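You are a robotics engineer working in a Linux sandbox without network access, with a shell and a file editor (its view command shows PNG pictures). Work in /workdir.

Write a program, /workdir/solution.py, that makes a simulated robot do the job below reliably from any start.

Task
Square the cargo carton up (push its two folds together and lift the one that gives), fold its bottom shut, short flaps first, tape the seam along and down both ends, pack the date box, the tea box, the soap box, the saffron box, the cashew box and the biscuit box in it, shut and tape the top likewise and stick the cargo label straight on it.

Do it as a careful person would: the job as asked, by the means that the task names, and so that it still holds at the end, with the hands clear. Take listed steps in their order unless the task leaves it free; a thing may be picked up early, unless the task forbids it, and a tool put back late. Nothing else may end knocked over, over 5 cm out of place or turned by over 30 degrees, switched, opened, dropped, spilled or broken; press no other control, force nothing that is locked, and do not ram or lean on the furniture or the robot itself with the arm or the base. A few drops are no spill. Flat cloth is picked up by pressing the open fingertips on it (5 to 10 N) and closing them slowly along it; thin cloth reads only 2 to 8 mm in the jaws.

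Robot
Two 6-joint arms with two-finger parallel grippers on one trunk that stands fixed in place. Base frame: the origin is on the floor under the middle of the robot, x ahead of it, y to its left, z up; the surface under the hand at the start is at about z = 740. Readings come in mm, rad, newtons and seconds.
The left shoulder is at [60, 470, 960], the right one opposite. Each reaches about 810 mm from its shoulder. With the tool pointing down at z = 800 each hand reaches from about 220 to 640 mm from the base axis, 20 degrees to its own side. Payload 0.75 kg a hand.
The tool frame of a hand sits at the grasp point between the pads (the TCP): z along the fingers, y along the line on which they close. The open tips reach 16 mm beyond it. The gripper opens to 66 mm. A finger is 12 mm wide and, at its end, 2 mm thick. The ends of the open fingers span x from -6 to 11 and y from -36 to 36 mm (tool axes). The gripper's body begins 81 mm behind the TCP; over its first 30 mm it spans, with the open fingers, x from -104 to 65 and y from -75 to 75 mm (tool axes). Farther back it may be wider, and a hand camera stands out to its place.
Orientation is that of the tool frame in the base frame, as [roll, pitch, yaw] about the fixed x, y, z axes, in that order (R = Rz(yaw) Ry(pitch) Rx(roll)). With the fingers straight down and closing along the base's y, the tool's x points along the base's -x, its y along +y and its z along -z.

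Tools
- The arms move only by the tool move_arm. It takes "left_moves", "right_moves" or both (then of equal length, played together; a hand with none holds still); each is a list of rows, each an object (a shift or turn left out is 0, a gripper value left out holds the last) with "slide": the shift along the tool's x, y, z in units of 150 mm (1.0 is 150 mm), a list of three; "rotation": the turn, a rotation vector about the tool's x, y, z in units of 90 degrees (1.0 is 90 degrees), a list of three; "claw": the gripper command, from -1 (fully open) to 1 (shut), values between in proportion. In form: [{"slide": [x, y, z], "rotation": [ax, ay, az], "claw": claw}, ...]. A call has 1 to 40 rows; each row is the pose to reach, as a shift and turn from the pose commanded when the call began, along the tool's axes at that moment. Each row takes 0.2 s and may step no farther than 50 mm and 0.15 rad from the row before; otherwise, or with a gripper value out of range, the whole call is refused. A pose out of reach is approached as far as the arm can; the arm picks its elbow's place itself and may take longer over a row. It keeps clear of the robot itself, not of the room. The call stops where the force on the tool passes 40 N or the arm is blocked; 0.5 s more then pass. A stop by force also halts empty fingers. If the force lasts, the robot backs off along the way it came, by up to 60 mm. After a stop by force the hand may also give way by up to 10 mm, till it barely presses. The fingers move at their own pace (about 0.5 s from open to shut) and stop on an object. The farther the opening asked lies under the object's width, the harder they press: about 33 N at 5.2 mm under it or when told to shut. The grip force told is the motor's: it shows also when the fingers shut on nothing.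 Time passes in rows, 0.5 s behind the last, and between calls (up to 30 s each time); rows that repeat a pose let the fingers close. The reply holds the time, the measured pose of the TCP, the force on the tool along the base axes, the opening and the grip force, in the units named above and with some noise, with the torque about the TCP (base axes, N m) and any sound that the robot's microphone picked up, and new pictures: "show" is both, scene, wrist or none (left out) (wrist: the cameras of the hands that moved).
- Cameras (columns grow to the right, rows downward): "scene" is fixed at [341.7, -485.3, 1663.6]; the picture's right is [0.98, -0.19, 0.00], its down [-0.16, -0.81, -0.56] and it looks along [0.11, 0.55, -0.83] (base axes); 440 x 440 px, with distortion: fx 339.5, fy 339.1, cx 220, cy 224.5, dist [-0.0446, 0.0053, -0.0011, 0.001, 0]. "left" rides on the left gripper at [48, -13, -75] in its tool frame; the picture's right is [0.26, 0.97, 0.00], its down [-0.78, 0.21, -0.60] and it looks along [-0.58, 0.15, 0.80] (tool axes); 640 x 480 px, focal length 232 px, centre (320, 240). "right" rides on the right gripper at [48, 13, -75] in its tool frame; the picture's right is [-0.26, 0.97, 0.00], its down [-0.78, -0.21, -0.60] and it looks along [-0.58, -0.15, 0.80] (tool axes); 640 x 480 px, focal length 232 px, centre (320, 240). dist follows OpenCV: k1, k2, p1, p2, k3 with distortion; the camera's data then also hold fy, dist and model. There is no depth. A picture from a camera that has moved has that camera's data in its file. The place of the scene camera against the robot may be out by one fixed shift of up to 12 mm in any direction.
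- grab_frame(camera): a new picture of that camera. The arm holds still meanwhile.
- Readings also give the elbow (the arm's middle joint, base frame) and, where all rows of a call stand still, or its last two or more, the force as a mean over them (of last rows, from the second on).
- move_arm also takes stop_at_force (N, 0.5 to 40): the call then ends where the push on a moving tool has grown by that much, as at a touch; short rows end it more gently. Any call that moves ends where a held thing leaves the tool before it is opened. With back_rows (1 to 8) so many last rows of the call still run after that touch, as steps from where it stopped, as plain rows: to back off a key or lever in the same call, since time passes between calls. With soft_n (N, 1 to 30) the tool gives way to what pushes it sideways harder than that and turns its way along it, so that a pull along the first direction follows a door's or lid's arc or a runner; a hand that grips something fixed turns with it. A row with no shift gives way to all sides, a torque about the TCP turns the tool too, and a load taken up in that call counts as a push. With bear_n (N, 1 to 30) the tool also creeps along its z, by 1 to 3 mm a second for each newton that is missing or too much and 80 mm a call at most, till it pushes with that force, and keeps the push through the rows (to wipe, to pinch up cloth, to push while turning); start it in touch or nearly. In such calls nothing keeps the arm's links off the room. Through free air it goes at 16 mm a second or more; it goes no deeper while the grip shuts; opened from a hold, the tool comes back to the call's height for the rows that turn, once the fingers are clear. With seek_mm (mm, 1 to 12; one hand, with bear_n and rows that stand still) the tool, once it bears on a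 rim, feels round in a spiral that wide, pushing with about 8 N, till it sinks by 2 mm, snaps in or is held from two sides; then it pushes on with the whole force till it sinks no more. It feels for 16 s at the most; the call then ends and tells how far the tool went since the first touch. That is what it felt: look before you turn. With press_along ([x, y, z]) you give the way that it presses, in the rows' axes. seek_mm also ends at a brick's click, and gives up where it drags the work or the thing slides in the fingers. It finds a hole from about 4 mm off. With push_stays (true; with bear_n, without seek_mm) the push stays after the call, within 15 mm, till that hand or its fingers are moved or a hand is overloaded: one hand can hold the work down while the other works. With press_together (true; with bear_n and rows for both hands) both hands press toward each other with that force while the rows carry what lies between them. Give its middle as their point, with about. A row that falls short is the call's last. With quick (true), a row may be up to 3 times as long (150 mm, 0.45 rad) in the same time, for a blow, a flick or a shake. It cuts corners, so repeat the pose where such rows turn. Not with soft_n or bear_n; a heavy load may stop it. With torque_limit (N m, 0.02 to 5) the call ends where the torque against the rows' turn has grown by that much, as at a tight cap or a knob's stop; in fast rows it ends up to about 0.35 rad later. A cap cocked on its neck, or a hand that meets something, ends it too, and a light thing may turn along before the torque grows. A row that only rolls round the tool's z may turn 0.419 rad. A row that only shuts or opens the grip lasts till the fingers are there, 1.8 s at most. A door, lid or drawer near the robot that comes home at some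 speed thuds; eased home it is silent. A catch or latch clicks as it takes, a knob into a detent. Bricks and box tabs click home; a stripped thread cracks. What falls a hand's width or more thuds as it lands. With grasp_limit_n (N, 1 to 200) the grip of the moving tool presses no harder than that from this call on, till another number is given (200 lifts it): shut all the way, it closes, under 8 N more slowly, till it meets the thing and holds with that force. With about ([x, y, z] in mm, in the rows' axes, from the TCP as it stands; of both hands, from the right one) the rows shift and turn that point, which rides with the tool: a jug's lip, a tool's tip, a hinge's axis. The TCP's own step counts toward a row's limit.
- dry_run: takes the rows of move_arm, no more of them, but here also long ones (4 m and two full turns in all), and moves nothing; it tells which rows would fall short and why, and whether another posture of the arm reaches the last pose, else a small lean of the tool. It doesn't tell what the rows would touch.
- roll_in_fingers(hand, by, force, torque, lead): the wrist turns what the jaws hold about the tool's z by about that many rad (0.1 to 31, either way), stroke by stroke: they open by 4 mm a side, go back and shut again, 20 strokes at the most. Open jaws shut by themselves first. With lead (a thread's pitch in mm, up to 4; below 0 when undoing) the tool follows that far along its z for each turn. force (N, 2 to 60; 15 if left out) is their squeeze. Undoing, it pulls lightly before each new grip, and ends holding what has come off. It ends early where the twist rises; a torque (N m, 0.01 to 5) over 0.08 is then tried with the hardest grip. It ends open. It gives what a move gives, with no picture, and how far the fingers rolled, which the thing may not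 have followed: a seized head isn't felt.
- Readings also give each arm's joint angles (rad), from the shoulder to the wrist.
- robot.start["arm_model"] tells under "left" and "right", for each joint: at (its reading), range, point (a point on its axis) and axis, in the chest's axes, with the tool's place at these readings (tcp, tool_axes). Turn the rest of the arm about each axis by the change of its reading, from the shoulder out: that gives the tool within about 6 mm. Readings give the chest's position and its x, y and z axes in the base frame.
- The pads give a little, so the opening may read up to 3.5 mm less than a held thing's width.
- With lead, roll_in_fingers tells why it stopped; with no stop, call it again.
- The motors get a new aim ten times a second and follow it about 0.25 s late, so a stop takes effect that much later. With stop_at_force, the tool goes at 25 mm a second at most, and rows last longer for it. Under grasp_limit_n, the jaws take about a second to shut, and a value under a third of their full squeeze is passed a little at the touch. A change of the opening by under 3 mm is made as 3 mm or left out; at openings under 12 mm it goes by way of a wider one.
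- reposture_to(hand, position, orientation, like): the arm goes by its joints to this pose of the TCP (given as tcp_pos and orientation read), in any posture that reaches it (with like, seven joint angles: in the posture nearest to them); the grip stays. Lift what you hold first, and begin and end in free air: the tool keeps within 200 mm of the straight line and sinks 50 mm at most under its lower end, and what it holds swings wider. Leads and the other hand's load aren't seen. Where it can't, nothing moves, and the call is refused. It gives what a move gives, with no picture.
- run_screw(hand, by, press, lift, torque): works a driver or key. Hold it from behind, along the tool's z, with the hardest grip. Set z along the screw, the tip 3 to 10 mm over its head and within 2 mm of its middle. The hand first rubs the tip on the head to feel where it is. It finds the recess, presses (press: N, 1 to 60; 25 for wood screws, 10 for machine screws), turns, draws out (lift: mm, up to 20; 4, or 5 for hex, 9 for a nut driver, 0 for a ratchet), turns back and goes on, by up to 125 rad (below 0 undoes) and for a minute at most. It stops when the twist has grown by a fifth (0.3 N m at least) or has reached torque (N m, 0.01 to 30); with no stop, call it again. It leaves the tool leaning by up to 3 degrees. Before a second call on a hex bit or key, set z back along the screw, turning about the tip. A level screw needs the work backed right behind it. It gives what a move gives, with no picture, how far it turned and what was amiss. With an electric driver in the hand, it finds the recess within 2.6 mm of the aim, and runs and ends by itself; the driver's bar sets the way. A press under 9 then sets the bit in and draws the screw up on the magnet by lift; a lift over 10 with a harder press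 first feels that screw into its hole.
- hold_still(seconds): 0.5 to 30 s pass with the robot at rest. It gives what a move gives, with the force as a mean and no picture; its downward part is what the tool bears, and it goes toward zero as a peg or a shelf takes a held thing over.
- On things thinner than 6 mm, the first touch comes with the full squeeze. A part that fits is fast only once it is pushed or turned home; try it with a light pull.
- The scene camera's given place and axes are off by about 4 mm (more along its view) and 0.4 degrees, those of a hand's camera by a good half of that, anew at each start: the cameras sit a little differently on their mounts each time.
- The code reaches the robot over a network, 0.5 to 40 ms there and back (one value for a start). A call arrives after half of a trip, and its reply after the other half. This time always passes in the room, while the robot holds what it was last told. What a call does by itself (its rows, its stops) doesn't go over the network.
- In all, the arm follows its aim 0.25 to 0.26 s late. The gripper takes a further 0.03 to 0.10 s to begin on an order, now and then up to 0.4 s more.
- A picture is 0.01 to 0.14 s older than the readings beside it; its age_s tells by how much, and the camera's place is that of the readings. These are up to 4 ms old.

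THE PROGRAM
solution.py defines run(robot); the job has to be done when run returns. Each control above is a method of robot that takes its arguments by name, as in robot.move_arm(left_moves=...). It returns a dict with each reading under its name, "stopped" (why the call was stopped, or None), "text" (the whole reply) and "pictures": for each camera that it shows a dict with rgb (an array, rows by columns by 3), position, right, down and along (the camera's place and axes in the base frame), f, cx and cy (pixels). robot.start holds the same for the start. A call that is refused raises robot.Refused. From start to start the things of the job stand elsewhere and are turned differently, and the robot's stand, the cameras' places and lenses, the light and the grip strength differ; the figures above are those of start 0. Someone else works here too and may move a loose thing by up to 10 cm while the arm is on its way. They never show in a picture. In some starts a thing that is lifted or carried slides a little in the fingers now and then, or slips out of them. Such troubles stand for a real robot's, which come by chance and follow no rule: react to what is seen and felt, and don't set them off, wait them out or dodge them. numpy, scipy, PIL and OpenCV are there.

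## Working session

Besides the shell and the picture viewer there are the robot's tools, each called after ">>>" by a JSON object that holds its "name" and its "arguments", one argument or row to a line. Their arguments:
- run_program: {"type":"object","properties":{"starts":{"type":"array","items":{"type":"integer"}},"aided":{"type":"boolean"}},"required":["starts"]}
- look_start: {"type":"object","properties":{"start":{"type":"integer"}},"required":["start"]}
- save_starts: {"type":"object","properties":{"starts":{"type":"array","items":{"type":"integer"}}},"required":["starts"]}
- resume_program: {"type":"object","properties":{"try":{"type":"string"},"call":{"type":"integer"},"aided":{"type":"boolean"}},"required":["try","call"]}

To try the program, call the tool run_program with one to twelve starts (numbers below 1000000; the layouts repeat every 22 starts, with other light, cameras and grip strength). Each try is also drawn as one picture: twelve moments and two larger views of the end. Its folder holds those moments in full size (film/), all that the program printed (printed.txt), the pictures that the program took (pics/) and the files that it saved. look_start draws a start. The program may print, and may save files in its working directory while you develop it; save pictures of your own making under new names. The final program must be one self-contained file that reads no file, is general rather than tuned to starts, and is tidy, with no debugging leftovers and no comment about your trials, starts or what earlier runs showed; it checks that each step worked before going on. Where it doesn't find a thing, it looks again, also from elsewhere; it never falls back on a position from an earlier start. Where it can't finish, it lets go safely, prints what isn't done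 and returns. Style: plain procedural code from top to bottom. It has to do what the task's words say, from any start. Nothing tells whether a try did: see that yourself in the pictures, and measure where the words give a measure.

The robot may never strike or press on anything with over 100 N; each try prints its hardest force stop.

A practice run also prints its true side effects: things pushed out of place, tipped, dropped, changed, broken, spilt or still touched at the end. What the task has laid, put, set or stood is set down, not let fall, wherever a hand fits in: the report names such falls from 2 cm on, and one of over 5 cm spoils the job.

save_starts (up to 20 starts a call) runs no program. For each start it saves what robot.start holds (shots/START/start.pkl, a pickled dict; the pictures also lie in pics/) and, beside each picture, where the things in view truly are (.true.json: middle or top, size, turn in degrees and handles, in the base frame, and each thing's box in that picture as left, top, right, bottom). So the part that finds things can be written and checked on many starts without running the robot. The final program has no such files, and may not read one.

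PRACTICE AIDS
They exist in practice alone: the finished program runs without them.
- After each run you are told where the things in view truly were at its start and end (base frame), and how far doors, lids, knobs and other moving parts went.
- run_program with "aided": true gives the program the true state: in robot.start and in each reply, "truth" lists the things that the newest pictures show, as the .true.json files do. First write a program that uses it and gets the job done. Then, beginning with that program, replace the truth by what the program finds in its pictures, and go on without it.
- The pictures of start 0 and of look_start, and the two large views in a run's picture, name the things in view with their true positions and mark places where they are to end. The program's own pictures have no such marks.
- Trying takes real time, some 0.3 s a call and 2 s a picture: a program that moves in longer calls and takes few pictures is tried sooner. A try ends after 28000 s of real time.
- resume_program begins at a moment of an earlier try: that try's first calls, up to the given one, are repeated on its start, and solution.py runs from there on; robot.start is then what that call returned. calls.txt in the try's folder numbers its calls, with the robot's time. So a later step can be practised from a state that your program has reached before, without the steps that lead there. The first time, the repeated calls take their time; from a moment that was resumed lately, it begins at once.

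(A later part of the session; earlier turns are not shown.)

```bash
cd /workdir; ls; ls dev
```

```text
dev
m1.png
m2.png
pics
runs
shots
solution.py
start0
v.png
cal.pkl
cal_free.pkl
camerr.py
dry.py
e1.py
e10.py
e11.py
e12.py
e2.py
e3.py
e4.py
e5.py
e6.py
e7.py
e8.py
e9.py
gun.py
kin.py
lib0.py
mk.sh
mont.py
mot.py
o.sh
off.py
t.py
tpl.pkl
truecam.py
up.py
vis.py
```

```bash
cd /workdir/dev; cat kin.py; cat mot.py
```

```text
import math
import numpy as np
from scipy.spatial.transform import Rotation as Rot
HANDS = ('left', 'right')
SIDE = {'left': -1.0, 'right': 1.0}
SHOULDER = {'left': np.array([60., 470., 960.]), 'right': np.array([60., -470., 960.])}
UPPER = np.array([59.55, 0., 300.]); FORE = 300.0; HAND = 199.7
LIMITS = np.array([[-3.05, 3.05], [-1.81, 1.22], [0.2, 3.1], [-3.05, 3.05], [-1.83, 2.19], [-3.05, 3.05]])
def unit(v):
    v = np.asarray(v, float); return v / np.linalg.norm(v)
def rx(a):
    c, s = math.cos(a), math.sin(a); return np.array([[1, 0, 0], [0, c, -s], [0, s, c]])
def ry(a):
    c, s = math.cos(a), math.sin(a); return np.array([[c, 0, s], [0, 1, 0], [-s, 0, c]])
def rz(a):
    c, s = math.cos(a), math.sin(a); return np.array([[c, -s, 0], [s, c, 0], [0, 0, 1]])
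def rotvec(v): return Rot.from_rotvec(v).as_matrix()
def logrot(R): return Rot.from_matrix(R).as_rotvec()
def rpy(o): return Rot.from_euler('xyz', o).as_matrix()
def wrap(a): return (a + math.pi) % (2 * math.pi) - math.pi
def frame(z, x):
    z = unit(z); x = np.asarray(x, float); x = unit(x - z * (x @ z)); return np.column_stack([x, np.cross(z, x), z])
def chain(h, q):
    s = SIDE[h]; A = rz(s * q[0]); e = SHOULDER[h] + A @ ry(q[1]) @ UPPER
    B = A @ ry(q[1] + q[2]); w = e + B[:, 2] * FORE
    R = B @ rz(s * q[3]) @ ry(q[4]) @ rz(s * q[5])
    return e, w, w + R[:, 2] * HAND, R
def fk(h, q): return chain(h, q)[2:]
def ik_all(h, p, R):
    s = SIDE[h]; w = np.asarray(p, float) - R[:, 2] * HAND - SHOULDER[h]
    a = np.linalg.norm(UPPER); d = np.linalg.norm(w)
    c = (d * d - a * a - FORE ** 2) / (2 * a * FORE)
    if abs(c) > 1: return []
    bend = math.acos(c); off = math.atan2(UPPER[0], UPPER[2])
    lean = math.atan2(math.hypot(w[0], w[1]), w[2]) - math.atan2(FORE * math.sin(bend), a + FORE * c)
    q0, q1, q2 = s * math.atan2(w[1], w[0]), lean - off, bend + off
    M = (rz(s * q0) @ ry(q1 + q2)).T @ R; out = []
    for f in (1, -1):
        q = np.array([q0, q1, q2, s * math.atan2(f * M[1, 2], f * M[0, 2]), f * math.acos(max(-1, min(1, M[2, 2]))), s * math.atan2(f * M[2, 1], -f * M[2, 0])])
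        if np.all(q >= LIMITS[:, 0]) and np.all(q <= LIMITS[:, 1]): out.append(q)
    return out
def ik(h, p, R, near=None):
    qs = ik_all(h, p, R)
    if not qs: return None
    if near is None: near = np.array([0, 0, 0, 0, 1, 0])
    return min(qs, key=lambda q: np.abs(q - near)[3:].sum())
def jacobian(h, q):
    s = SIDE[h]; e, w, p, R = chain(h, q); A = rz(s * q[0]); B = A @ ry(q[1] + q[2])
    axes = [s * A[:, 2], A[:, 1], A[:, 1], s * B[:, 2], (B @ rz(s * q[3]))[:, 1], s * R[:, 2]]
    return np.column_stack([np.r_[np.cross(a, p - o) / 1000, a] for a, o in zip(axes, (SHOULDER[h], SHOULDER[h], e, w, w, w))])
import pickle, time, sys
from PIL import Image
np.set_printoptions(precision=1, suppress=True, linewidth=200)
S = {}
LOG = []; GUN = {}
STIFF = np.array([90., 250., 220., 70., 70., 30.])
def joints(h, r=None):
    return np.delete(np.array((r or S['last'])[h + '_joint angles'], float), 2)
def read_pose(h):
    r = S['last']; return np.array(r[h + '_tcp_pos'], float), rpy(r[h + '_orientation'])
def pose(h): return true_pose(h, joints(h), *read_pose(h))
def force(h): return np.array(S['last'][h + '_wrist_force'], float)
def gap(h): return S['last'][h + '_finger_gap']
def resync(h):
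    S['cmd'][h] = read_pose(h); S['aim'][h] = pose(h) + (np.zeros(3),); S['q'][h] = joints(h) + CAL[h][:6]; S['v'][h] = np.zeros(6)
def init(robot, resume=None):
    S.update(robot=robot, last=robot.start, n=0, cmd={}, aim={}, q={}, v={})
    if resume:
        import glob
        L = pickle.load(open(glob.glob('/workdir/runs/%s*/log.pkl' % resume[0])[0], 'rb')); e = [e for e in L if e['n'] == resume[1]][-1]
        for k in ('cmd', 'aim', 'q', 'n', 'v'): S[k] = e[k]
        CAL.update(e['cal']); GUN.update(e.get('gun', {})); LOAD.update(e.get('load', {}))
        S['last'] = [x for x in L if x['n'] <= resume[1] and 'clock' in x][-1]
        return
    C = pickle.load(open('/workdir/dev/cal.pkl', 'rb')).get(tuple(robot.start['left_tcp_pos']))
    if C: CAL.update(C)
    for h in HANDS: resync(h)
    S['n'] = -1; note(robot.start, 'start')
def note(r, tag=''):
    S['n'] += 1
    e = {k: v for k, v in r.items() if k != 'pictures'}
    e['cams'] = {c: dict(p) for c, p in r.get('pictures', {}).items()}
    for k in ('cmd', 'aim', 'q', 'v'): e[k] = dict(S[k])
    e['n'] = S['n']; e['tag'] = tag; e['cal'] = dict(CAL); e['gun'] = dict(GUN); e['load'] = dict(LOAD)
    if 'clock' not in e:
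        for h in HANDS: e[h + '_joint angles'] = S['last'][h + '_joint angles']
    LOG.append(e)
def save():
    pickle.dump(LOG, open('log.pkl', 'wb'))
def grab(cam, tag=''):
    r = S['robot'].grab_frame(camera=cam); note(r, tag); S['last']['truth'] = r.get('truth', []); return r
STD = ('mean force', 'stops so far', 'stopped in row', 'tcp_pos', 'orientation', 'wrist_force', 'moment', 'finger_gap', 'finger_force', 'joint angles', 'elbow', 'joints allow', 'chest', 'clock')
def claw_for(mm): return float(np.clip(1 - mm / 33.0, -1, 1))
LOAD = {}
def feed(h, q, aim):
    w = np.r_[aim[2] if len(aim) > 2 else np.zeros(3), 0, 0, 0]
    if h in LOAD:
        f = np.array([0, 0, LOAD[h][1]]); w = w + np.r_[f, np.cross(aim[1] @ LOAD[h][0] / 1000, f)]
    return jacobian(h, q).T @ w / STIFF
def play(paths, gaps=None, tag='', **kw):
    n = max(len(v) for v in paths.values()); gaps = gaps or {}
    for a in range(0, n, 40):
        args = {}
        for h, path in paths.items():
            p0, R0 = S['cmd'][h]; rows = []
            for i in range(a, min(n, a + 40)):
                aim = path[min(i, len(path) - 1)]
                q = ik(h, *aim[:2], S['q'][h])
                if q is None: raise RuntimeError('UNREACHABLE %s %s %d %s' % (h, tag, i, aim[0]))
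                if np.abs(q - S['q'][h]).max() > 0.5: print('JUMP', h, tag, i, np.degrees(q), np.degrees(S['q'][h]))
                S['q'][h] = q; p, R = fk(h, q - CAL[h][:6] + S['v'].get(h, 0) + feed(h, q, aim))
                row = {'slide': list(R0.T @ (p - p0) / 150), 'rotation': list(logrot(R0.T @ R) / (math.pi / 2))}
                if gaps.get(h) is not None: row['claw'] = claw_for(gaps[h])
                rows.append(row)
            args[h + '_moves'] = rows; S['cmd'][h] = (p, R); S['aim'][h] = aim
        k = dict(kw)
        if a + 40 < n: k.pop('show', None)
        r = S['last'] = S['robot'].move_arm(**args, **k)
        extra = [l for l in r['text'].split('\n') if not any(s in l for s in STD)]
        if r['stopped'] or any('out of reach' in l for l in extra) or 'bear_n' in kw or 'soft_n' in kw:
            for h in paths: resync(h)
        note(r, tag)
        if extra or r['stopped']: print(S['n'], tag, '!!', r['stopped'], extra)
        if r['stopped']: break
    return r
def seg(a, b, step=30, turn=0.12):
    (p0, R0), (p, R) = a[:2], b[:2]; p = np.array(p, float); rv = logrot(R0.T @ R)
    f0, f = (np.array(x[2], float) if len(x) > 2 else np.zeros(3) for x in (a, b))
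    n = max(1, int(math.ceil(max(np.linalg.norm(p - p0) / step, np.linalg.norm(rv) / turn, np.linalg.norm(f - f0) / 2))))
    return [(p0 + (p - p0) * i / n, R0 @ rotvec(rv * i / n), f0 + (f - f0) * i / n) for i in range(1, n + 1)]
def both(pts, gaps=None, step=20, turn=0.1, **kw):
    """pts: list of {hand: pose}; the hands pass each of them together"""
    cur = {h: S['aim'][h] for h in pts[0]}; paths = {h: [] for h in cur}
    for w in pts:
        w = {**cur, **w}; n = max(len(seg(cur[h], w[h], step, turn)) for h in cur)
        for h in cur:
            (p0, R0), (p, R) = cur[h][:2], w[h][:2]; f0, f = (np.array(x[2], float) if len(x) > 2 else np.zeros(3) for x in (cur[h], w[h])); rv = logrot(R0.T @ R)
            paths[h] += [(p0 + (p - p0) * i / n, R0 @ rotvec(rv * i / n), f0 + (f - f0) * i / n) for i in range(1, n + 1)]
        cur = w
    return play(paths, gaps, **kw)
def at(P, R, t, F=(0, 0, 0)): return np.asarray(P, float) - R @ np.asarray(t, float), R, np.asarray(F, float)
def poly(h, pts, step=30, turn=0.12):
    out = []; a = S['aim'][h]
    for b in pts: out += seg(a, b, step, turn); a = out[-1]
    return out
def jpath(h, p, R, step=35, turn=0.13, near=None):
    q0 = S['q'][h]; q1 = ik(h, p, R, q0 if near is None else near)
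    if q1 is None: raise RuntimeError('no ik %s %s' % (h, p))
    n = 1
    while True:
        path = [fk(h, q0 + (q1 - q0) * i / n) for i in range(n + 1)]
        if all(np.linalg.norm(b[0] - a[0]) <= step and np.linalg.norm(logrot(a[1].T @ b[1])) <= turn for a, b in zip(path, path[1:])) and np.abs(q1 - q0).max() / n < 0.2: return path[1:]
        n += 1
def goto(h, p, R, F=None, g=None, **kw): return play({h: jpath(h, np.array(p, float), R)}, {h: g}, **kw)
def line(h, p, R=None, F=(0, 0, 0), g=None, step=20, turn=0.1, **kw):
    return play({h: poly(h, [(p, S['aim'][h][1] if R is None else R, F)], step, turn)}, {h: g}, **kw)
def grip(h, g, rows=3, **kw): return play({h: [S['aim'][h]] * rows}, {h: g}, **kw)
def tilted(az, tilt, roll=0.):
    """tool pointing down, leaned by tilt towards azimuth az (deg); roll about its axis"""
    return rz(math.radians(az)) @ ry(math.pi - math.radians(tilt)) @ rz(math.radians(roll))
def aim_cam(h, eye, target, roll, d=(-0.12, 0, 1)):
    m = np.array([48., 13 * SIDE[h], -75.]); eye = np.array(eye, float); z = unit(np.asarray(target, float) - eye)
    R = frame(z, [0, 0, -1] if abs(z[2]) < 0.9 else [-1, 0, 0]) @ rz(math.radians(roll)) @ frame(unit(d), [1, 0, 0]).T
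    return eye - R @ m, R
def truth(name, r=None):
    for t in (r or S['last']).get('truth', []):
        if t['name'] == name: return t
def status(tag='', hands=HANDS):
    r = S['last']; o = '%d %s' % (S['n'], tag)
    for h in hands: o += ' |%s %s d%s F%s g%.0f' % (h[0], pose(h)[0].round().astype(int), (pose(h)[0] - S['aim'][h][0]).round().astype(int), force(h).round().astype(int), gap(h))
    a = ' '.join(''.join(w[0] for w in t['name'].split()[2:]) + '%.0f' % t['now'] for t in sorted(r.get('truth', []), key=lambda t: t['name'].split()[::-1]) if 'now' in t)
    c = truth('cargo carton')
    print(o, '|', a, c and (np.array(c['centre']).astype(int), c['yaw'], c['tilt']))
def quiet():
    sys.stdout = open('out.txt', 'w')
def finish():
    import traceback
    if sys.exc_info()[0]: traceback.print_exc(file=sys.stdout)
    sys.stdout.flush(); save()

def trim(*hands, n=3, tol=1.0, **kw):
    for k in range(n):
        if all(np.linalg.norm(pose(h)[0] - S['aim'][h][0]) < tol and np.linalg.norm(logrot(pose(h)[1].T @ S['aim'][h][1])) < 0.01 * tol for h in hands): break
        for h in hands: S['v'][h] = np.clip(S['v'].get(h, 0) + 0.9 * (S['q'][h] - CAL[h][:6] - joints(h)), -0.07, 0.07)
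        play({h: [S['aim'][h]] for h in hands}, **kw)
def swing(h, p, R, near=None, tag=''):
    q = ik(h, p, R, S['q'][h] if near is None else near)
    if q is None: raise RuntimeError('no ik %s %s' % (h, p))
    pc, Rc = fk(h, q - CAL[h][:6] + feed(h, q, (p, R)))
    r = S['last'] = S['robot'].reposture_to(hand=h, position=list(pc), orientation=list(Rot.from_matrix(Rc).as_euler('xyz')), like=list(np.insert(q - CAL[h][:6], 2, 0)))
    S['cmd'][h] = (pc, Rc); S['aim'][h] = (np.array(p, float), R, np.zeros(3)); S['q'][h] = q; S['v'][h] = np.zeros(6); note(r, tag)
    extra = [l for l in r['text'].split('\n') if not any(s in l for s in STD)]
    if extra or r['stopped']: print(S['n'], tag, '!!', r['stopped'], extra)
    return r
def look(h, eye, target, tag='look', floor=775):
    c = []
    for d in ((-0.2, 0, 1),):
      for roll in range(-180, 180, 15):
        p, R = aim_cam(h, eye, target, roll, d=d); q = ik(h, p, R, S['q'][h])
        if q is None or abs(q[4]) < 0.25 or np.abs(q[3:]).max() > 2.9: continue
        if min((p + R @ np.array(t))[2] for t in ([0, 36, 16], [0, -36, 16], [-115, 0, -85], [0, 77, -81], [0, -77, -81], [65, 0, -68])) < floor: continue
        c.append((np.abs(q - S['q'][h]).sum() + 3 * (q[4] * S['q'][h][4] < 0), p, R, q))
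    for s, p, R, q in sorted(c, key=lambda x: x[0])[:6]:
        try:
            if q[4] * S['q'][h][4] > 0: goto(h, p, R)
            else: swing(h, p, R)
            return grab(h, tag)
        except S['robot'].Refused as e: print('refused', e)
    print('no look', eye)
```

```bash
cd /workdir/dev; cat vis.py; echo ------; cat e12.py; echo -----; cat e11.py; echo ----; cat gun.py; echo ---; cat mk.sh dry.py o.sh mont.py up.py off.py
```

```text
import cv2
from scipy.optimize import least_squares
TABLE = 740.0
CAL = {'left': np.zeros(12), 'right': np.zeros(12), 'scene': np.zeros(6)}
CAST = dict.fromkeys(CAL, (0.0, 0.0))
def view_of(pic, name, reply):
    v = {'name': name, 'rgb': pic['rgb'], 'p': np.array(pic['position'], float), 'R': np.column_stack([pic['right'], pic['down'], pic['along']]),
         'f': np.array([pic['f'], pic.get('fy', pic['f'])]), 'c': np.array([pic['cx'], pic['cy']]) - 0.5, 'dist': np.array(pic.get('dist', np.zeros(5)), float)}
    if name != 'scene': v['q'] = np.delete(np.array(reply[name + '_joint angles'], float), 2)
    a = cv2.GaussianBlur(pic['rgb'].astype(np.float32), (0, 0), 0.7) + 6
    v['rg'], v['gb'], v['lum'] = np.log(a[..., 0] / a[..., 1]), np.log(a[..., 1] / a[..., 2]), a.max(2) - 6
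    v['a'] = a
    rg, gb = v['rg'][::4, ::4], v['gb'][::4, ::4]
    m = (rg < -0.08) & (rg > -0.4) & (gb > -0.05) & (gb < 0.3) & (v['lum'][::4, ::4] > 60)
    if m.sum() > 400: CAST[name] = np.median(rg[m]) + 0.2, np.median(gb[m]) - 0.13
    v['rg'] -= CAST[name][0]; v['gb'] -= CAST[name][1]
    return v
def true_pose(h, q, p, R, cal=None):
    cal = CAL[h] if cal is None else cal
    p0, R0 = fk(h, q); p1, R1 = fk(h, q + cal[:6]); D = R1 @ R0.T
    return p1 + D @ (p - p0), D @ R
def camera(v, cal=None):
    cal = (cal or CAL)[v['name']]
    p, R = (v['p'], v['R']) if v['name'] == 'scene' else true_pose(v['name'], v['q'], v['p'], v['R'], cal)
    return p + R @ cal[-6:-3], R @ rotvec(cal[-3:])
def project(v, P, cam=None):
    p, R = cam or camera(v); c = (np.asarray(P, float) - p) @ R
    z = np.maximum(c[..., 2], 1e-3); x, y = c[..., 0] / z, c[..., 1] / z
    k1, k2, p1, p2, k3 = v['dist']
    if k1 or k2:
        r = np.minimum(x * x + y * y, 2.0); g = 1 + r * (k1 + r * (k2 + r * k3))
        x, y = x * g + 2 * p1 * x * y + p2 * (r + 2 * x * x), y * g + p1 * (r + 2 * y * y) + 2 * p2 * x * y
    return np.where(c[..., 2:] > 15, np.stack([x, y], -1) * v['f'] + v['c'], -1e4)
def sample(img, uv, fill=0.0):
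    uv = np.asarray(uv, np.float32); s = uv.shape[:-1]; uv = uv.reshape(-1, 2); n = len(uv)
    uv = np.vstack([uv, np.zeros((-n % 256 or 256, 2), np.float32)]).reshape(-1, 256, 2)
    out = cv2.remap(img.astype(np.float32, copy=False), uv[..., 0], uv[..., 1], cv2.INTER_LINEAR, borderMode=cv2.BORDER_CONSTANT, borderValue=[fill] * 4)
    return out.reshape((-1,) + img.shape[2:])[:n].reshape(s + img.shape[2:])
def ramp(x, a, b): return np.clip((x - a) / (b - a), 0, 1)
def brown(v):
    if 'brown' not in v:
        v['brown'] = ramp(v['rg'], 0.04, 0.11) * ramp(v['rg'], 0.5, 0.4) * ramp(v['gb'], 0.16, 0.23) * ramp(v['lum'], 15, 30)
    return v['brown']
def green(v):
    if 'green' not in v:
        v['green'] = ramp(v['rg'], -0.06, -0.12) * ramp(v['rg'], -0.45, -0.35) * ramp(v['gb'], -0.02, 0.04) * ramp(v['gb'], 0.32, 0.25) * ramp(v['lum'], 20, 35)
    return v['green']
# a block is (centre, axes, half sizes)
def outline(blocks, eye, gap=8.0):
    """Points (block, place in block, edge way, outward way) on the outline of the blocks as seen from eye."""
    out = []
    for b, (c, R, s) in enumerate(blocks):
        e = (eye - c) @ R
        for k in range(3):
            i, j = (k + 1) % 3, (k + 2) % 3
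            if s[k] < 4: continue
            for si in (-1, 1):
                for sj in (-1, 1):
                    if (si * e[i] > s[i]) == (sj * e[j] > s[j]): continue
                    n = max(2, int(2 * s[k] / gap)); L = np.zeros((n, 10)); L[:, 0] = b
                    L[:, 1 + k] = (np.arange(n) + 0.5) / n * 2 - 1; L[:, 1 + i] = si; L[:, 1 + j] = sj
                    L[:, 4 + k] = 1; L[:, 7 + i] = si; L[:, 7 + j] = sj; out.append(L)
    return np.vstack(out)
def on_blocks(blocks, L, shift=0):
    b = L[:, 0].astype(int); c, R, s = (np.array(x)[b] for x in zip(*blocks))
    return c + np.einsum('nij,nj->ni', R, L[:, 1:4] * s + shift)
def hits(blocks, eye, P):
    """How far along eye->P (1 at P) the first block lies."""
    t = np.full(len(P), np.inf)
    for c, R, s in blocks:
        e = (eye - c) @ R; d = (P - eye) @ R; d = np.where(np.abs(d) < 1e-9, 1e-9, d)
        a, b = (-s - e) / d, (s - e) / d; lo, hi = np.minimum(a, b).max(1), np.maximum(a, b).min(1)
        t = np.where((lo < hi) & (lo > 0), np.minimum(t, lo), t)
    return t
def find_edges(v, cam, blocks, inside, outside, reach, gap=8.0):
    L = outline(blocks, cam[0], gap); P = on_blocks(blocks, L)
    L = L[np.isinf(hits(blocks, cam[0], on_blocks(blocks, L, L[:, 7:10] * 2.5)))]
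    if not len(L): return L, np.zeros((0, 2)), np.zeros((0, 2))
    u = project(v, on_blocks(blocks, L), cam); t = project(v, on_blocks(blocks, L, L[:, 4:7]), cam) - u
    n = t[:, ::-1] * [1, -1] / (np.linalg.norm(t, axis=1, keepdims=True) + 1e-9)
    n *= np.sign(((project(v, on_blocks(blocks, L, L[:, 7:10]), cam) - u) * n).sum(1))[:, None]
    d = np.arange(-reach - 5, reach + 5.1, 1.0); uv = u[:, None] + d[None, :, None] * n[:, None]
    a, b = sample(inside, uv), sample(outside, uv); m = len(d) - 10
    score = np.minimum(sum(a[:, k:k + m] for k in (1, 2, 3)), sum(b[:, k:k + m] for k in (7, 8, 9))) / 3
    k = np.argmax(score - 0.15 * np.abs(d[5:-5]) / reach, 1); ok = score[np.arange(len(k)), k] > 0.7
    L, n, u = L[ok], n[ok], (u + n * d[5 + k][:, None])[ok]
    if len(L):
        d = np.arange(-4.5, 4.6, 0.5); c = sample(v['a'], u[:, None] + d[None, :, None] * n[:, None])
        way = c[:, -3:].mean(1) - c[:, :3].mean(1)
        g = np.maximum(np.einsum('nkc,nc->nk', np.diff(c, axis=1), way), 0) ** 3
        u = u + n * ((g * (d[1:] - 0.25)).sum(1) / (g.sum(1) + 1e-9))[:, None]
    return L, n, u
def fit_outline(views, model, x0, sigma, masks, reaches, cameras=None, gap=8.0):
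    """Fit the blocks model(x) to the outlines in the views; returns x and the misses in pixels per view."""
    x0 = np.array(x0, float); sigma = np.array(sigma, float); z = np.zeros(len(x0))
    cameras = cameras or (lambda x, fixed=[camera(v) for v in views]: fixed)
    for reach in reaches:
        x = x0 + z * sigma
        found = [find_edges(v, c, model(x), *masks(v), reach, gap) for v, c in zip(views, cameras(x))]
        def misses(z):
            x = x0 + z * sigma; blocks = model(x)
            return [((project(v, on_blocks(blocks, L), c) - u) * n).sum(1) if len(L) else np.zeros(0) for v, c, (L, n, u) in zip(views, cameras(x), found)]
        def cost(z):
            r = np.concatenate(misses(z)) / (0.15 * reach + 0.3)
            return np.r_[np.sign(r) * np.sqrt(np.log1p(r * r)) * 0.5, z]
        z = least_squares(cost, z, max_nfev=12).x
    return x0 + z * sigma, misses(z)
def flat_blocks(x):
    R = rz(x[2]); o = np.array([x[0], x[1], TABLE]); out = []
    for y, z, w, d, a in ((0, 2, 120, 137, 0), (-205, 5.5, 85, 133, -0.035), (35, 8.5, 85, 133, -0.035), (-170, 11.7, 120, 137, 0)):
        out.append((o + R @ [0, y, z], R @ rx(a), np.array([d, w - 1.5, 1.75])))
    return out
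def guess_flat(views):
    gx, gy = np.meshgrid(np.arange(0, 900, 5.), np.arange(-500, 500, 5.), indexing='ij'); P = np.stack([gx, gy, gx * 0 + TABLE + 10], -1)
    vote = sum(sample(brown(v) - green(v), project(v, P)) for v in views).astype(np.float32); best = (-1e9,)
    k = np.stack(np.meshgrid(np.arange(-55, 56) * 5., np.arange(-55, 56) * 5., indexing='ij'), -1)
    for a in np.radians(np.arange(-50, 51, 2)):
        l = np.abs(k @ rz(a)[:2, :2]); K = 2.0 * ((l[..., 0] < 135) & (l[..., 1] < 205)) - ((l[..., 0] < 155) & (l[..., 1] < 225))
        s = cv2.filter2D(vote, -1, K.astype(np.float32), borderType=cv2.BORDER_CONSTANT); i = np.unravel_index(np.argmax(s), s.shape)
        if s[i] > best[0]: best = (s[i], np.r_[P[i][:2] + rz(a)[:2, 1] * 85, a])
    return best[1]
CAL_SIGMA = np.r_[np.radians([2, 1.5, 1.5, 4, 4, 4]), 1.5, 1.5, 1.5, np.radians([.2, .2, .2])]
def calibrate(views, x, loose=30):
    def cal(x): return {'left': x[3:15], 'right': x[15:27], 'scene': x[27:33]}
    sigma = np.r_[loose, loose, 0.1, CAL_SIGMA, CAL_SIGMA, 7, 7, 7, np.radians([.3, .3, .3])]
    x, miss = fit_outline(views, flat_blocks, np.r_[x, np.zeros(30)], sigma, lambda v: (brown(v), green(v)), (40, 25, 10, 4, 3), lambda x: [camera(v, cal(x)) for v in views], 12.0)
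    CAL.update(cal(x))
    return x[:3], miss
------
def run(robot):
    init(robot,('025',19)); quiet()
    try:
        for h in HANDS: S['v'][h]=np.zeros(6)
        c=np.array([386.5,13,828.5]); C=rz(math.radians(4))
        def hold(c,K,out,F):
            return {h:at(c+K@[0,-SIDE[h]*(123.5+out),8],K@ry(-math.pi/4)@tilted(90*SIDE[h],55,0),[-4,0,16],K@[0,SIDE[h]*F,0]) for h in HANDS}
        w=hold(c+[0,0,90],C,50,0)
        for h in HANDS: goto(h,*w[h],g=60)
        both([hold(c,C,20,0)]); trim('left','right',n=2); status()
        both([hold(c,C,0,0),hold(c,C,0,7)],step=5,show='both',tag='f'); status()
        c2=np.array([400,20,877.]); up=np.array([400,20,925.])
        both([hold((c+up)/2,C,0,7)],step=10,show='scene',tag='f'); status()
        both([hold(up,C@ry(math.radians(a)),0,7) for a in range(15,46,5)],step=10,show='scene',tag='f'); status()
        both([hold(up,C@ry(math.radians(a)),0,7) for a in range(50,91,5)],step=10,show='scene',tag='f'); status()
        K=C@ry(math.pi/2)
        both([hold(c2,K,0,7)],step=6,show='scene',tag='f'); status()
        both([hold(c2,K,0,0),hold(c2,K,30,0),hold(c2+[0,0,100],K,70,0)],step=10,show='both',tag='f'); status()
    finally: finish()
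-----
def run(robot):
    init(robot,('024',9)); quiet()
    try:
        o=np.array([383,102,740.]); C=rz(math.radians(4))
        T=[2,0,16]
        def RR(th): return C@tilted(90,np.interp(th,[0,90,150],[30,42,32]),90)
        RL=C@tilted(-90,32,-90)
        def fold(th): return np.array([0,-120-170*math.cos(math.radians(th)),170*math.sin(math.radians(th))+1])
        def rp(th,F,d=(0,0,0)): return at(o+C@(fold(th)+d),RR(th),T,[0,0,-F])
        s=o[1]-30
        both([{'left':at(o+C@[0,128,20],RL,T),'right':rp(85,3)}],step=5,show='scene',tag='sq');status()
        both([{'left':at(o+C@[0,122-s,20],RL,T),'right':rp(85,2,[0,-s,0])}],step=8,show='scene',tag='sq');status()
        o=o+C@[0,-s,0]
        both([{'left':at(o+C@[0,145,30],RL,T),'right':rp(85,3)},{'left':at(o+C@[0,170,150],RL,T)},{'left':at(o+C@[0,330,200],RL,T)}],show='scene',tag='sq');status()
        for th in (100,120,135,148):
            play({'right':poly('right',[rp(th-8,2),rp(th,2)],5)},show='scene',tag='sq');status(str(th))
        play({'right':poly('right',[rp(th,0,[0,0,(148-th)*0.25]) for th in range(140,79,-10)],8)},show='scene',tag='sq');status()
        line('right',S['aim']['right'][0]+[0,-60,60],show='scene',tag='sq');status()
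        grip('right',0,20,show='both',tag='sq');status()
    finally: finish()
----
def gs(tag=''):
    g=truth('red tape gun'); r=S['last']
    ex=[t for t in r.get('truth',[]) if 'tape' in t['name'] and 'gun' not in t['name']]
    ro=pose('right')[0]+pose('right')[1]@GUN['p'] if GUN else 0
    print(S['n'],tag,'roller',np.round(ro),'d',(pose('right')[0]-S['aim']['right'][0]).round(1),'F',force('right'),'gap',gap('right'),g and (g['centre'],g['yaw'],g['tilt'],g['handles']),ex)
def gun_pose(P,az,phi,F=(0,0,0)):
    t=rz(math.radians(az))[:,0]; z=np.array([0,0,1.]); f=math.radians(phi)
    h=math.cos(f)*t+math.sin(f)*z; u=-math.sin(f)*t+math.cos(f)*z
    G=np.column_stack([-h,u,np.cross(-h,u)]); R=G@GUN['R'].T
    return at(P,R,GUN['p'],F)
---
#!/bin/bash
cd /workdir; cat dev/kin.py dev/vis.py dev/mot.py "$@" > solution.py
import runpy,sys,pickle,glob,os,copy
import numpy as np
os.makedirs('/tmp/dry',exist_ok=True); os.chdir('/tmp/dry')
M=runpy.run_path('/workdir/solution.py'); G=M['run'].__globals__
G['quiet']=lambda:None; G['save']=lambda:None
class Ref(Exception): pass
class Fake:
    Refused=Ref
    def __init__(s):
        s.start=pickle.load(open('/workdir/shots/%s/start.pkl'%(sys.argv[1] if len(sys.argv)>1 else 0),'rb')); s.cur=None; s.worst={}
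        s.start['truth']=[t for f in glob.glob('/workdir/shots/%s/pics/*.true.json'%(sys.argv[1] if len(sys.argv)>1 else 0)) for t in __import__('json').load(open(f))['things']]
    def ini(s):
        if s.cur is None:
            s.r={k:v for k,v in G['S']['last'].items() if k in('truth',) or k.startswith(('left_','right_','clock'))}
            s.cur={h:G['S']['cmd0'][h] for h in G['HANDS']}; s.q={h:G['joints'](h) for h in G['HANDS']}
    def put(s,h,p,R):
        q=G['ik'](h,p,R,s.q[h])
        if q is None: print('DRY unreachable',h,p); return
        d=np.abs(q-s.q[h]).max()
        if d>0.45: print('DRY jump',h,np.degrees(s.q[h]).round(),np.degrees(q).round())
        s.q[h]=q; s.r[h+'_tcp_pos']=list(p); s.r[h+'_orientation']=list(G['Rot'].from_matrix(R).as_euler('xyz')); s.r[h+'_joint angles']=list(np.insert(q,2,0))
    def rep(s): return dict(s.r,stopped=None,text='',pictures={})
    def move_arm(s,**k):
        s.ini()
        for h in G['HANDS']:
            if h+'_moves' not in k: continue
            p0,R0=s.cur[h]; pp,RR=p0,R0; m=9
            for row in k[h+'_moves']:
                p=p0+R0@np.array(row['slide'])*150; R=R0@G['rotvec'](np.array(row['rotation'])*np.pi/2)
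                if np.linalg.norm(p-pp)>50 or np.linalg.norm(G['logrot'](RR.T@R))>0.15: print('DRY long row',h,G['S']['n'],np.linalg.norm(p-pp),np.linalg.norm(G['logrot'](RR.T@R)))
                pp,RR=p,R; s.put(h,p,R); m=min(m,abs(s.q[h][4]))
            s.cur[h]=(p,R)
            if '-v' in sys.argv or m<0.15: print('  dry',G['S']['n']+1,h,len(k[h+'_moves']),np.degrees(s.q[h]).round(),'min q4 %.0f'%np.degrees(m))
        return s.rep()
    def reposture_to(s,hand,position,orientation,like):
        s.ini(); s.q[hand]=np.delete(like,2); s.cur[hand]=(np.array(position),G['rpy'](orientation)); s.put(hand,*s.cur[hand]); print('  dry swing',hand,np.degrees(s.q[hand]).round()); return s.rep()
    def grab_frame(s,camera): s.ini(); return {'pictures':{},'truth':s.r.get('truth',[])}
    def hold_still(s,seconds): s.ini(); return s.rep()
oi=G['init']
def init(*a,**k):
    oi(*a,**k); G['S']['cmd0']=dict(G['S']['cmd'])
G['init']=init
if '-v' not in sys.argv:
    for f in ('status','gs'): G[f]=lambda *a,**k:None
M['run'](Fake())
#!/bin/bash
d=$(ls -d /workdir/runs/* | sort | tail -1); cat $d/out.txt | cut -c1-${1:-330}
import sys,pickle,glob
from PIL import Image, ImageDraw
# usage: mont.py run cols scale cam[:tag] [n,n,...]
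def last_run():
    return sorted(glob.glob('/workdir/runs/*'),key=lambda s:int(s.split('/')[-1].split('_')[0]))[-1]
if __name__=='__main__':
    run=last_run() if sys.argv[1]=='-' else glob.glob('/workdir/runs/%s*'%sys.argv[1])[0]
    cols=int(sys.argv[2]);sc=float(sys.argv[3]);cams,_,tag=sys.argv[4].partition(':')
    ns=eval('['+sys.argv[5]+']') if len(sys.argv)>5 else None
    L=pickle.load(open(run+'/log.pkl','rb'));ims=[]
    for e in L:
        if ns and e['n'] not in ns: continue
        if tag and not any(e['tag'].startswith(t) for t in tag.split(',')): continue
        for c,p in e['cams'].items():
            if c in cams.split(',') or cams=='all':
                im=Image.fromarray(p['rgb'])
                if c!='scene': im=im.rotate(180)
                im=im.resize((int(im.width*sc),int(im.height*sc)),Image.LANCZOS)
                ImageDraw.Draw(im).text((3,3),'%d %s %s'%(e['n'],c[0],e['tag']),fill=(255,255,0));ims.append(im)
    w=max(i.width for i in ims);h=max(i.height for i in ims)
    W=Image.new('RGB',(w*cols,h*((len(ims)+cols-1)//cols)))
    for k,i in enumerate(ims):W.paste(i,(k%cols*w,k//cols*h))
    W.save('/workdir/v.png');print(run,len(ims),W.size)
import sys
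exec(open('/workdir/dev/off.py').read())
from PIL import Image, ImageDraw
# usage: up.py run cols cams[:tags] x,y,z|truthname width_mm [ns] : upright crops round a point
run=sorted(glob.glob('/workdir/runs/*'),key=lambda s:int(s.split('/')[-1].split('_')[0]))[-1] if sys.argv[1]=='-' else glob.glob('/workdir/runs/%s*'%sys.argv[1])[0]
L=pickle.load(open(run+'/log.pkl','rb'));cols=int(sys.argv[2]);cams,_,tag=sys.argv[3].partition(':');w=float(sys.argv[5]);ns=eval('['+sys.argv[6]+']') if len(sys.argv)>6 else None
ims=[];N=int(min(480,1500/cols))
for e in L:
    if (ns and e['n'] not in ns) or (tag and not any(e['tag'].startswith(t) for t in tag.split(','))): continue
    for c,p in e['cams'].items():
        if cams!='all' and c not in cams.split(','): continue
        CAL.update(e['cal']); v=view_of(p,c,e); T=np.array(eval(sys.argv[4]),float); eye=camera(v)[0]
        z=unit(T-eye); x=unit(np.cross(z,[0,0,1]) if abs(z[2])<0.95 else np.cross(z,[1,0,0])); y=np.cross(z,x)
        a,b=np.meshgrid(np.linspace(-w/2,w/2,N),np.linspace(-w*0.4,w*0.4,int(N*0.8)))
        im=Image.fromarray(sample(v['rgb'],project(v,T+a[...,None]*x+b[...,None]*y)).astype(np.uint8))
        ImageDraw.Draw(im).text((3,3),'%d %s %s'%(e['n'],c[0],e['tag']),fill=(255,255,0));ims.append(im)
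w,h=ims[0].size
W=Image.new('RGB',(w*cols,h*((len(ims)+cols-1)//cols)))
for k,i in enumerate(ims):W.paste(i,(k%cols*w,k//cols*h))
W.save('/workdir/v.png');print(run,len(ims),W.size)
import glob,pickle,json,sys,warnings
exec(open('/workdir/dev/kin.py').read());exec(open('/workdir/dev/vis.py').read())
np.set_printoptions(precision=1,suppress=True,linewidth=200)
def load(run):
    return pickle.load(open(glob.glob('/workdir/runs/%s*/log.pkl'%run)[0],'rb'))
def views(L,tag=None,ns=None):
    out=[]
    for e in L:
        if (tag is None or e['tag']==tag) and (ns is None or e['n'] in ns):
            for n,p in e['cams'].items(): v=view_of(p,n,e);v['n']=e['n'];v['e']=e;out.append(v)
    return out
def tr(L,name):
    for e in L:
        for t in e.get('truth',[]):
            if t['name']==name: return t
```

View /workdir/start0/pics/000_scene.png

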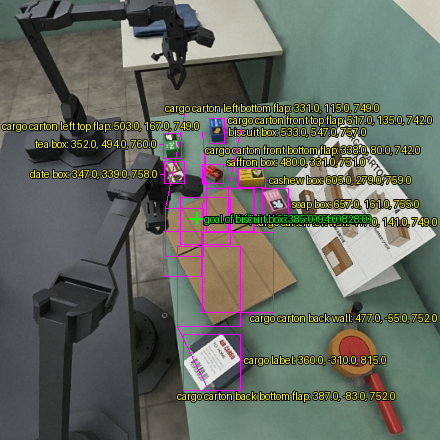

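```bash
cd /workdir; dev/mk.sh dev/e12.py; ls runs | tail -5
```

```text
021_start18
022_start18
023_start0
024_start18
025_start18
```

>>> {"name": "resume_program", "arguments": {
  "try": "025_start18",
  "call": 19,
  "aided": true
}}

```text
start 18: the program crashed; ended at 65 s after 5 calls; force stops 0; side effects: none; picture: runs/026_start18/film.png
truly, at the start (base frame, mm): cargo carton middle [383.0, 102.0, 742.0], turned -86.0 degrees; date box middle [331.0, 334.0, 758.0], turned 96.0 degrees; cargo carton inside top [339.0, 99.0, 828.0], turned -86.0 degrees; tea box middle [611.0, 442.0, 760.0], turned 66.0 degrees; soap box middle [308.0, 450.0, 755.0], turned -153.0 degrees; saffron box middle [509.0, 342.0, 751.0], turned -74.0 degrees; cashew box middle [619.0, 307.0, 759.0], turned 99.0 degrees; biscuit box middle [452.0, 475.0, 757.0], turned -20.0 degrees; cargo label middle [292.0, -286.0, 815.0], turned -101.0 degrees; cargo carton back bottom flap middle [300.0, -74.0, 752.0], turned to 0.0 degrees (shut 90.0, open 0.0); cargo carton back wall middle [394.0, -68.0, 752.0], turned to 178.0 degrees (shut 90.0, open 0.0); cargo carton front bottom flap middle [289.0, 96.0, 742.0], turned to 0.0 degrees (shut 90.0, open 0.0); cargo carton left bottom flap middle [291.0, 131.0, 749.0], turned to 0.0 degrees (shut 90.0, open 0.0); cargo carton left wall middle [381.0, 137.0, 749.0], turned to 2.0 degrees (shut 90.0, open 0.0); cargo carton back top flap middle [488.0, -62.0, 752.0], turned to 0.0 degrees (shut 90.0, open 0.0); cargo carton front top flap middle [477.0, 108.0, 742.0], turned to 0.0 degrees (shut 90.0, open 0.0)
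truly, at the end (base frame, mm): cargo carton middle [386.0, 20.0, 742.0], turned -86.0 degrees; date box middle [331.0, 334.0, 758.0], turned 96.0 degrees; tea box middle [611.0, 442.0, 760.0], turned 66.0 degrees; soap box middle [308.0, 450.0, 755.0], turned -153.0 degrees; saffron box middle [509.0, 342.0, 751.0], turned -74.0 degrees; cashew box middle [619.0, 307.0, 759.0], turned 99.0 degrees; biscuit box middle [452.0, 475.0, 757.0], turned -20.0 degrees; cargo label middle [290.0, -285.0, 815.0], turned -99.0 degrees; cargo carton left wall middle [377.0, 134.0, 829.0], turned to 85.0 degrees (shut 90.0, open 0.0); cargo carton left top flap middle [467.0, 141.0, 829.0], turned to 0.0 degrees (shut 90.0, open 0.0); cargo carton left bottom flap middle [288.0, 128.0, 829.0], turned to -0.0 degrees (shut 90.0, open 0.0); cargo carton right top flap middle [485.0, -102.0, 828.0], turned to -0.0 degrees (shut 90.0, open 0.0); red tape gun middle [526.0, -390.0, 769.0], turned 88.0 degrees; cargo carton back wall middle [387.0, 6.0, 915.0], turned to 95.0 degrees (shut 90.0, open 0.0); cargo carton right wall middle [396.0, -109.0, 828.0], turned to 85.0 degrees (shut 90.0, open 0.0); cargo carton back top flap middle [481.0, 13.0, 915.0], turned to 0.0 degrees (shut 90.0, open 0.0)
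truly, parts that move: cargo carton back bottom flap turns from 90 (shut) to 0 (open) degrees: 0 at the start, 0 to 0 on the way, 0 at the end; cargo carton back wall turns from 90 (shut) to 0 (open) degrees: 178 at the start, 45 to 178 on the way, 95 at the end; cargo carton front bottom flap turns from 90 (shut) to 0 (open) degrees: 0 at the start, 0 to 0 on the way, 0 at the end; cargo carton left bottom flap turns from 90 (shut) to 0 (open) degrees: 0 at the start, 0 to 0 on the way, -0 at the end; cargo carton left wall turns from 90 (shut) to 0 (open) degrees: 2 at the start, 2 to 135 on the way, 85 at the end; cargo carton back top flap turns from 90 (shut) to 0 (open) degrees: 0 at the start, 0 to 0 on the way, 0 at the end; cargo carton front top flap turns from 90 (shut) to 0 (open) degrees: 0 at the start, 0 to 0 on the way, 0 at the end; cargo carton right wall turns from 90 (shut) to 0 (open) degrees: 68.1 at the start, 68.1 to 135 on the way, 85 at the end
Traceback (most recent call last):
  File "solution.py", line 348, in run
    both([hold(c,C,0,0),hold(c,C,0,7)],step=5,show='both',tag='f'); status()
    ~~~~^^^^^^^^^^^^^^^^^^^^^^^^^^^^^^^^^^^^^^^^^^^^^^^^^^^^^^^^^^
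  File "solution.py", line 268, in both
    return play(paths, gaps, **kw)
  File "solution.py", line 246, in play
    r = S['last'] = S['robot'].move_arm(**args, **k)
                    ~~~~~~~~~~~~~~~~~~~^^^^^^^^^^^^^
Refused: row 1 steps farther than a row can; nothing moved
```

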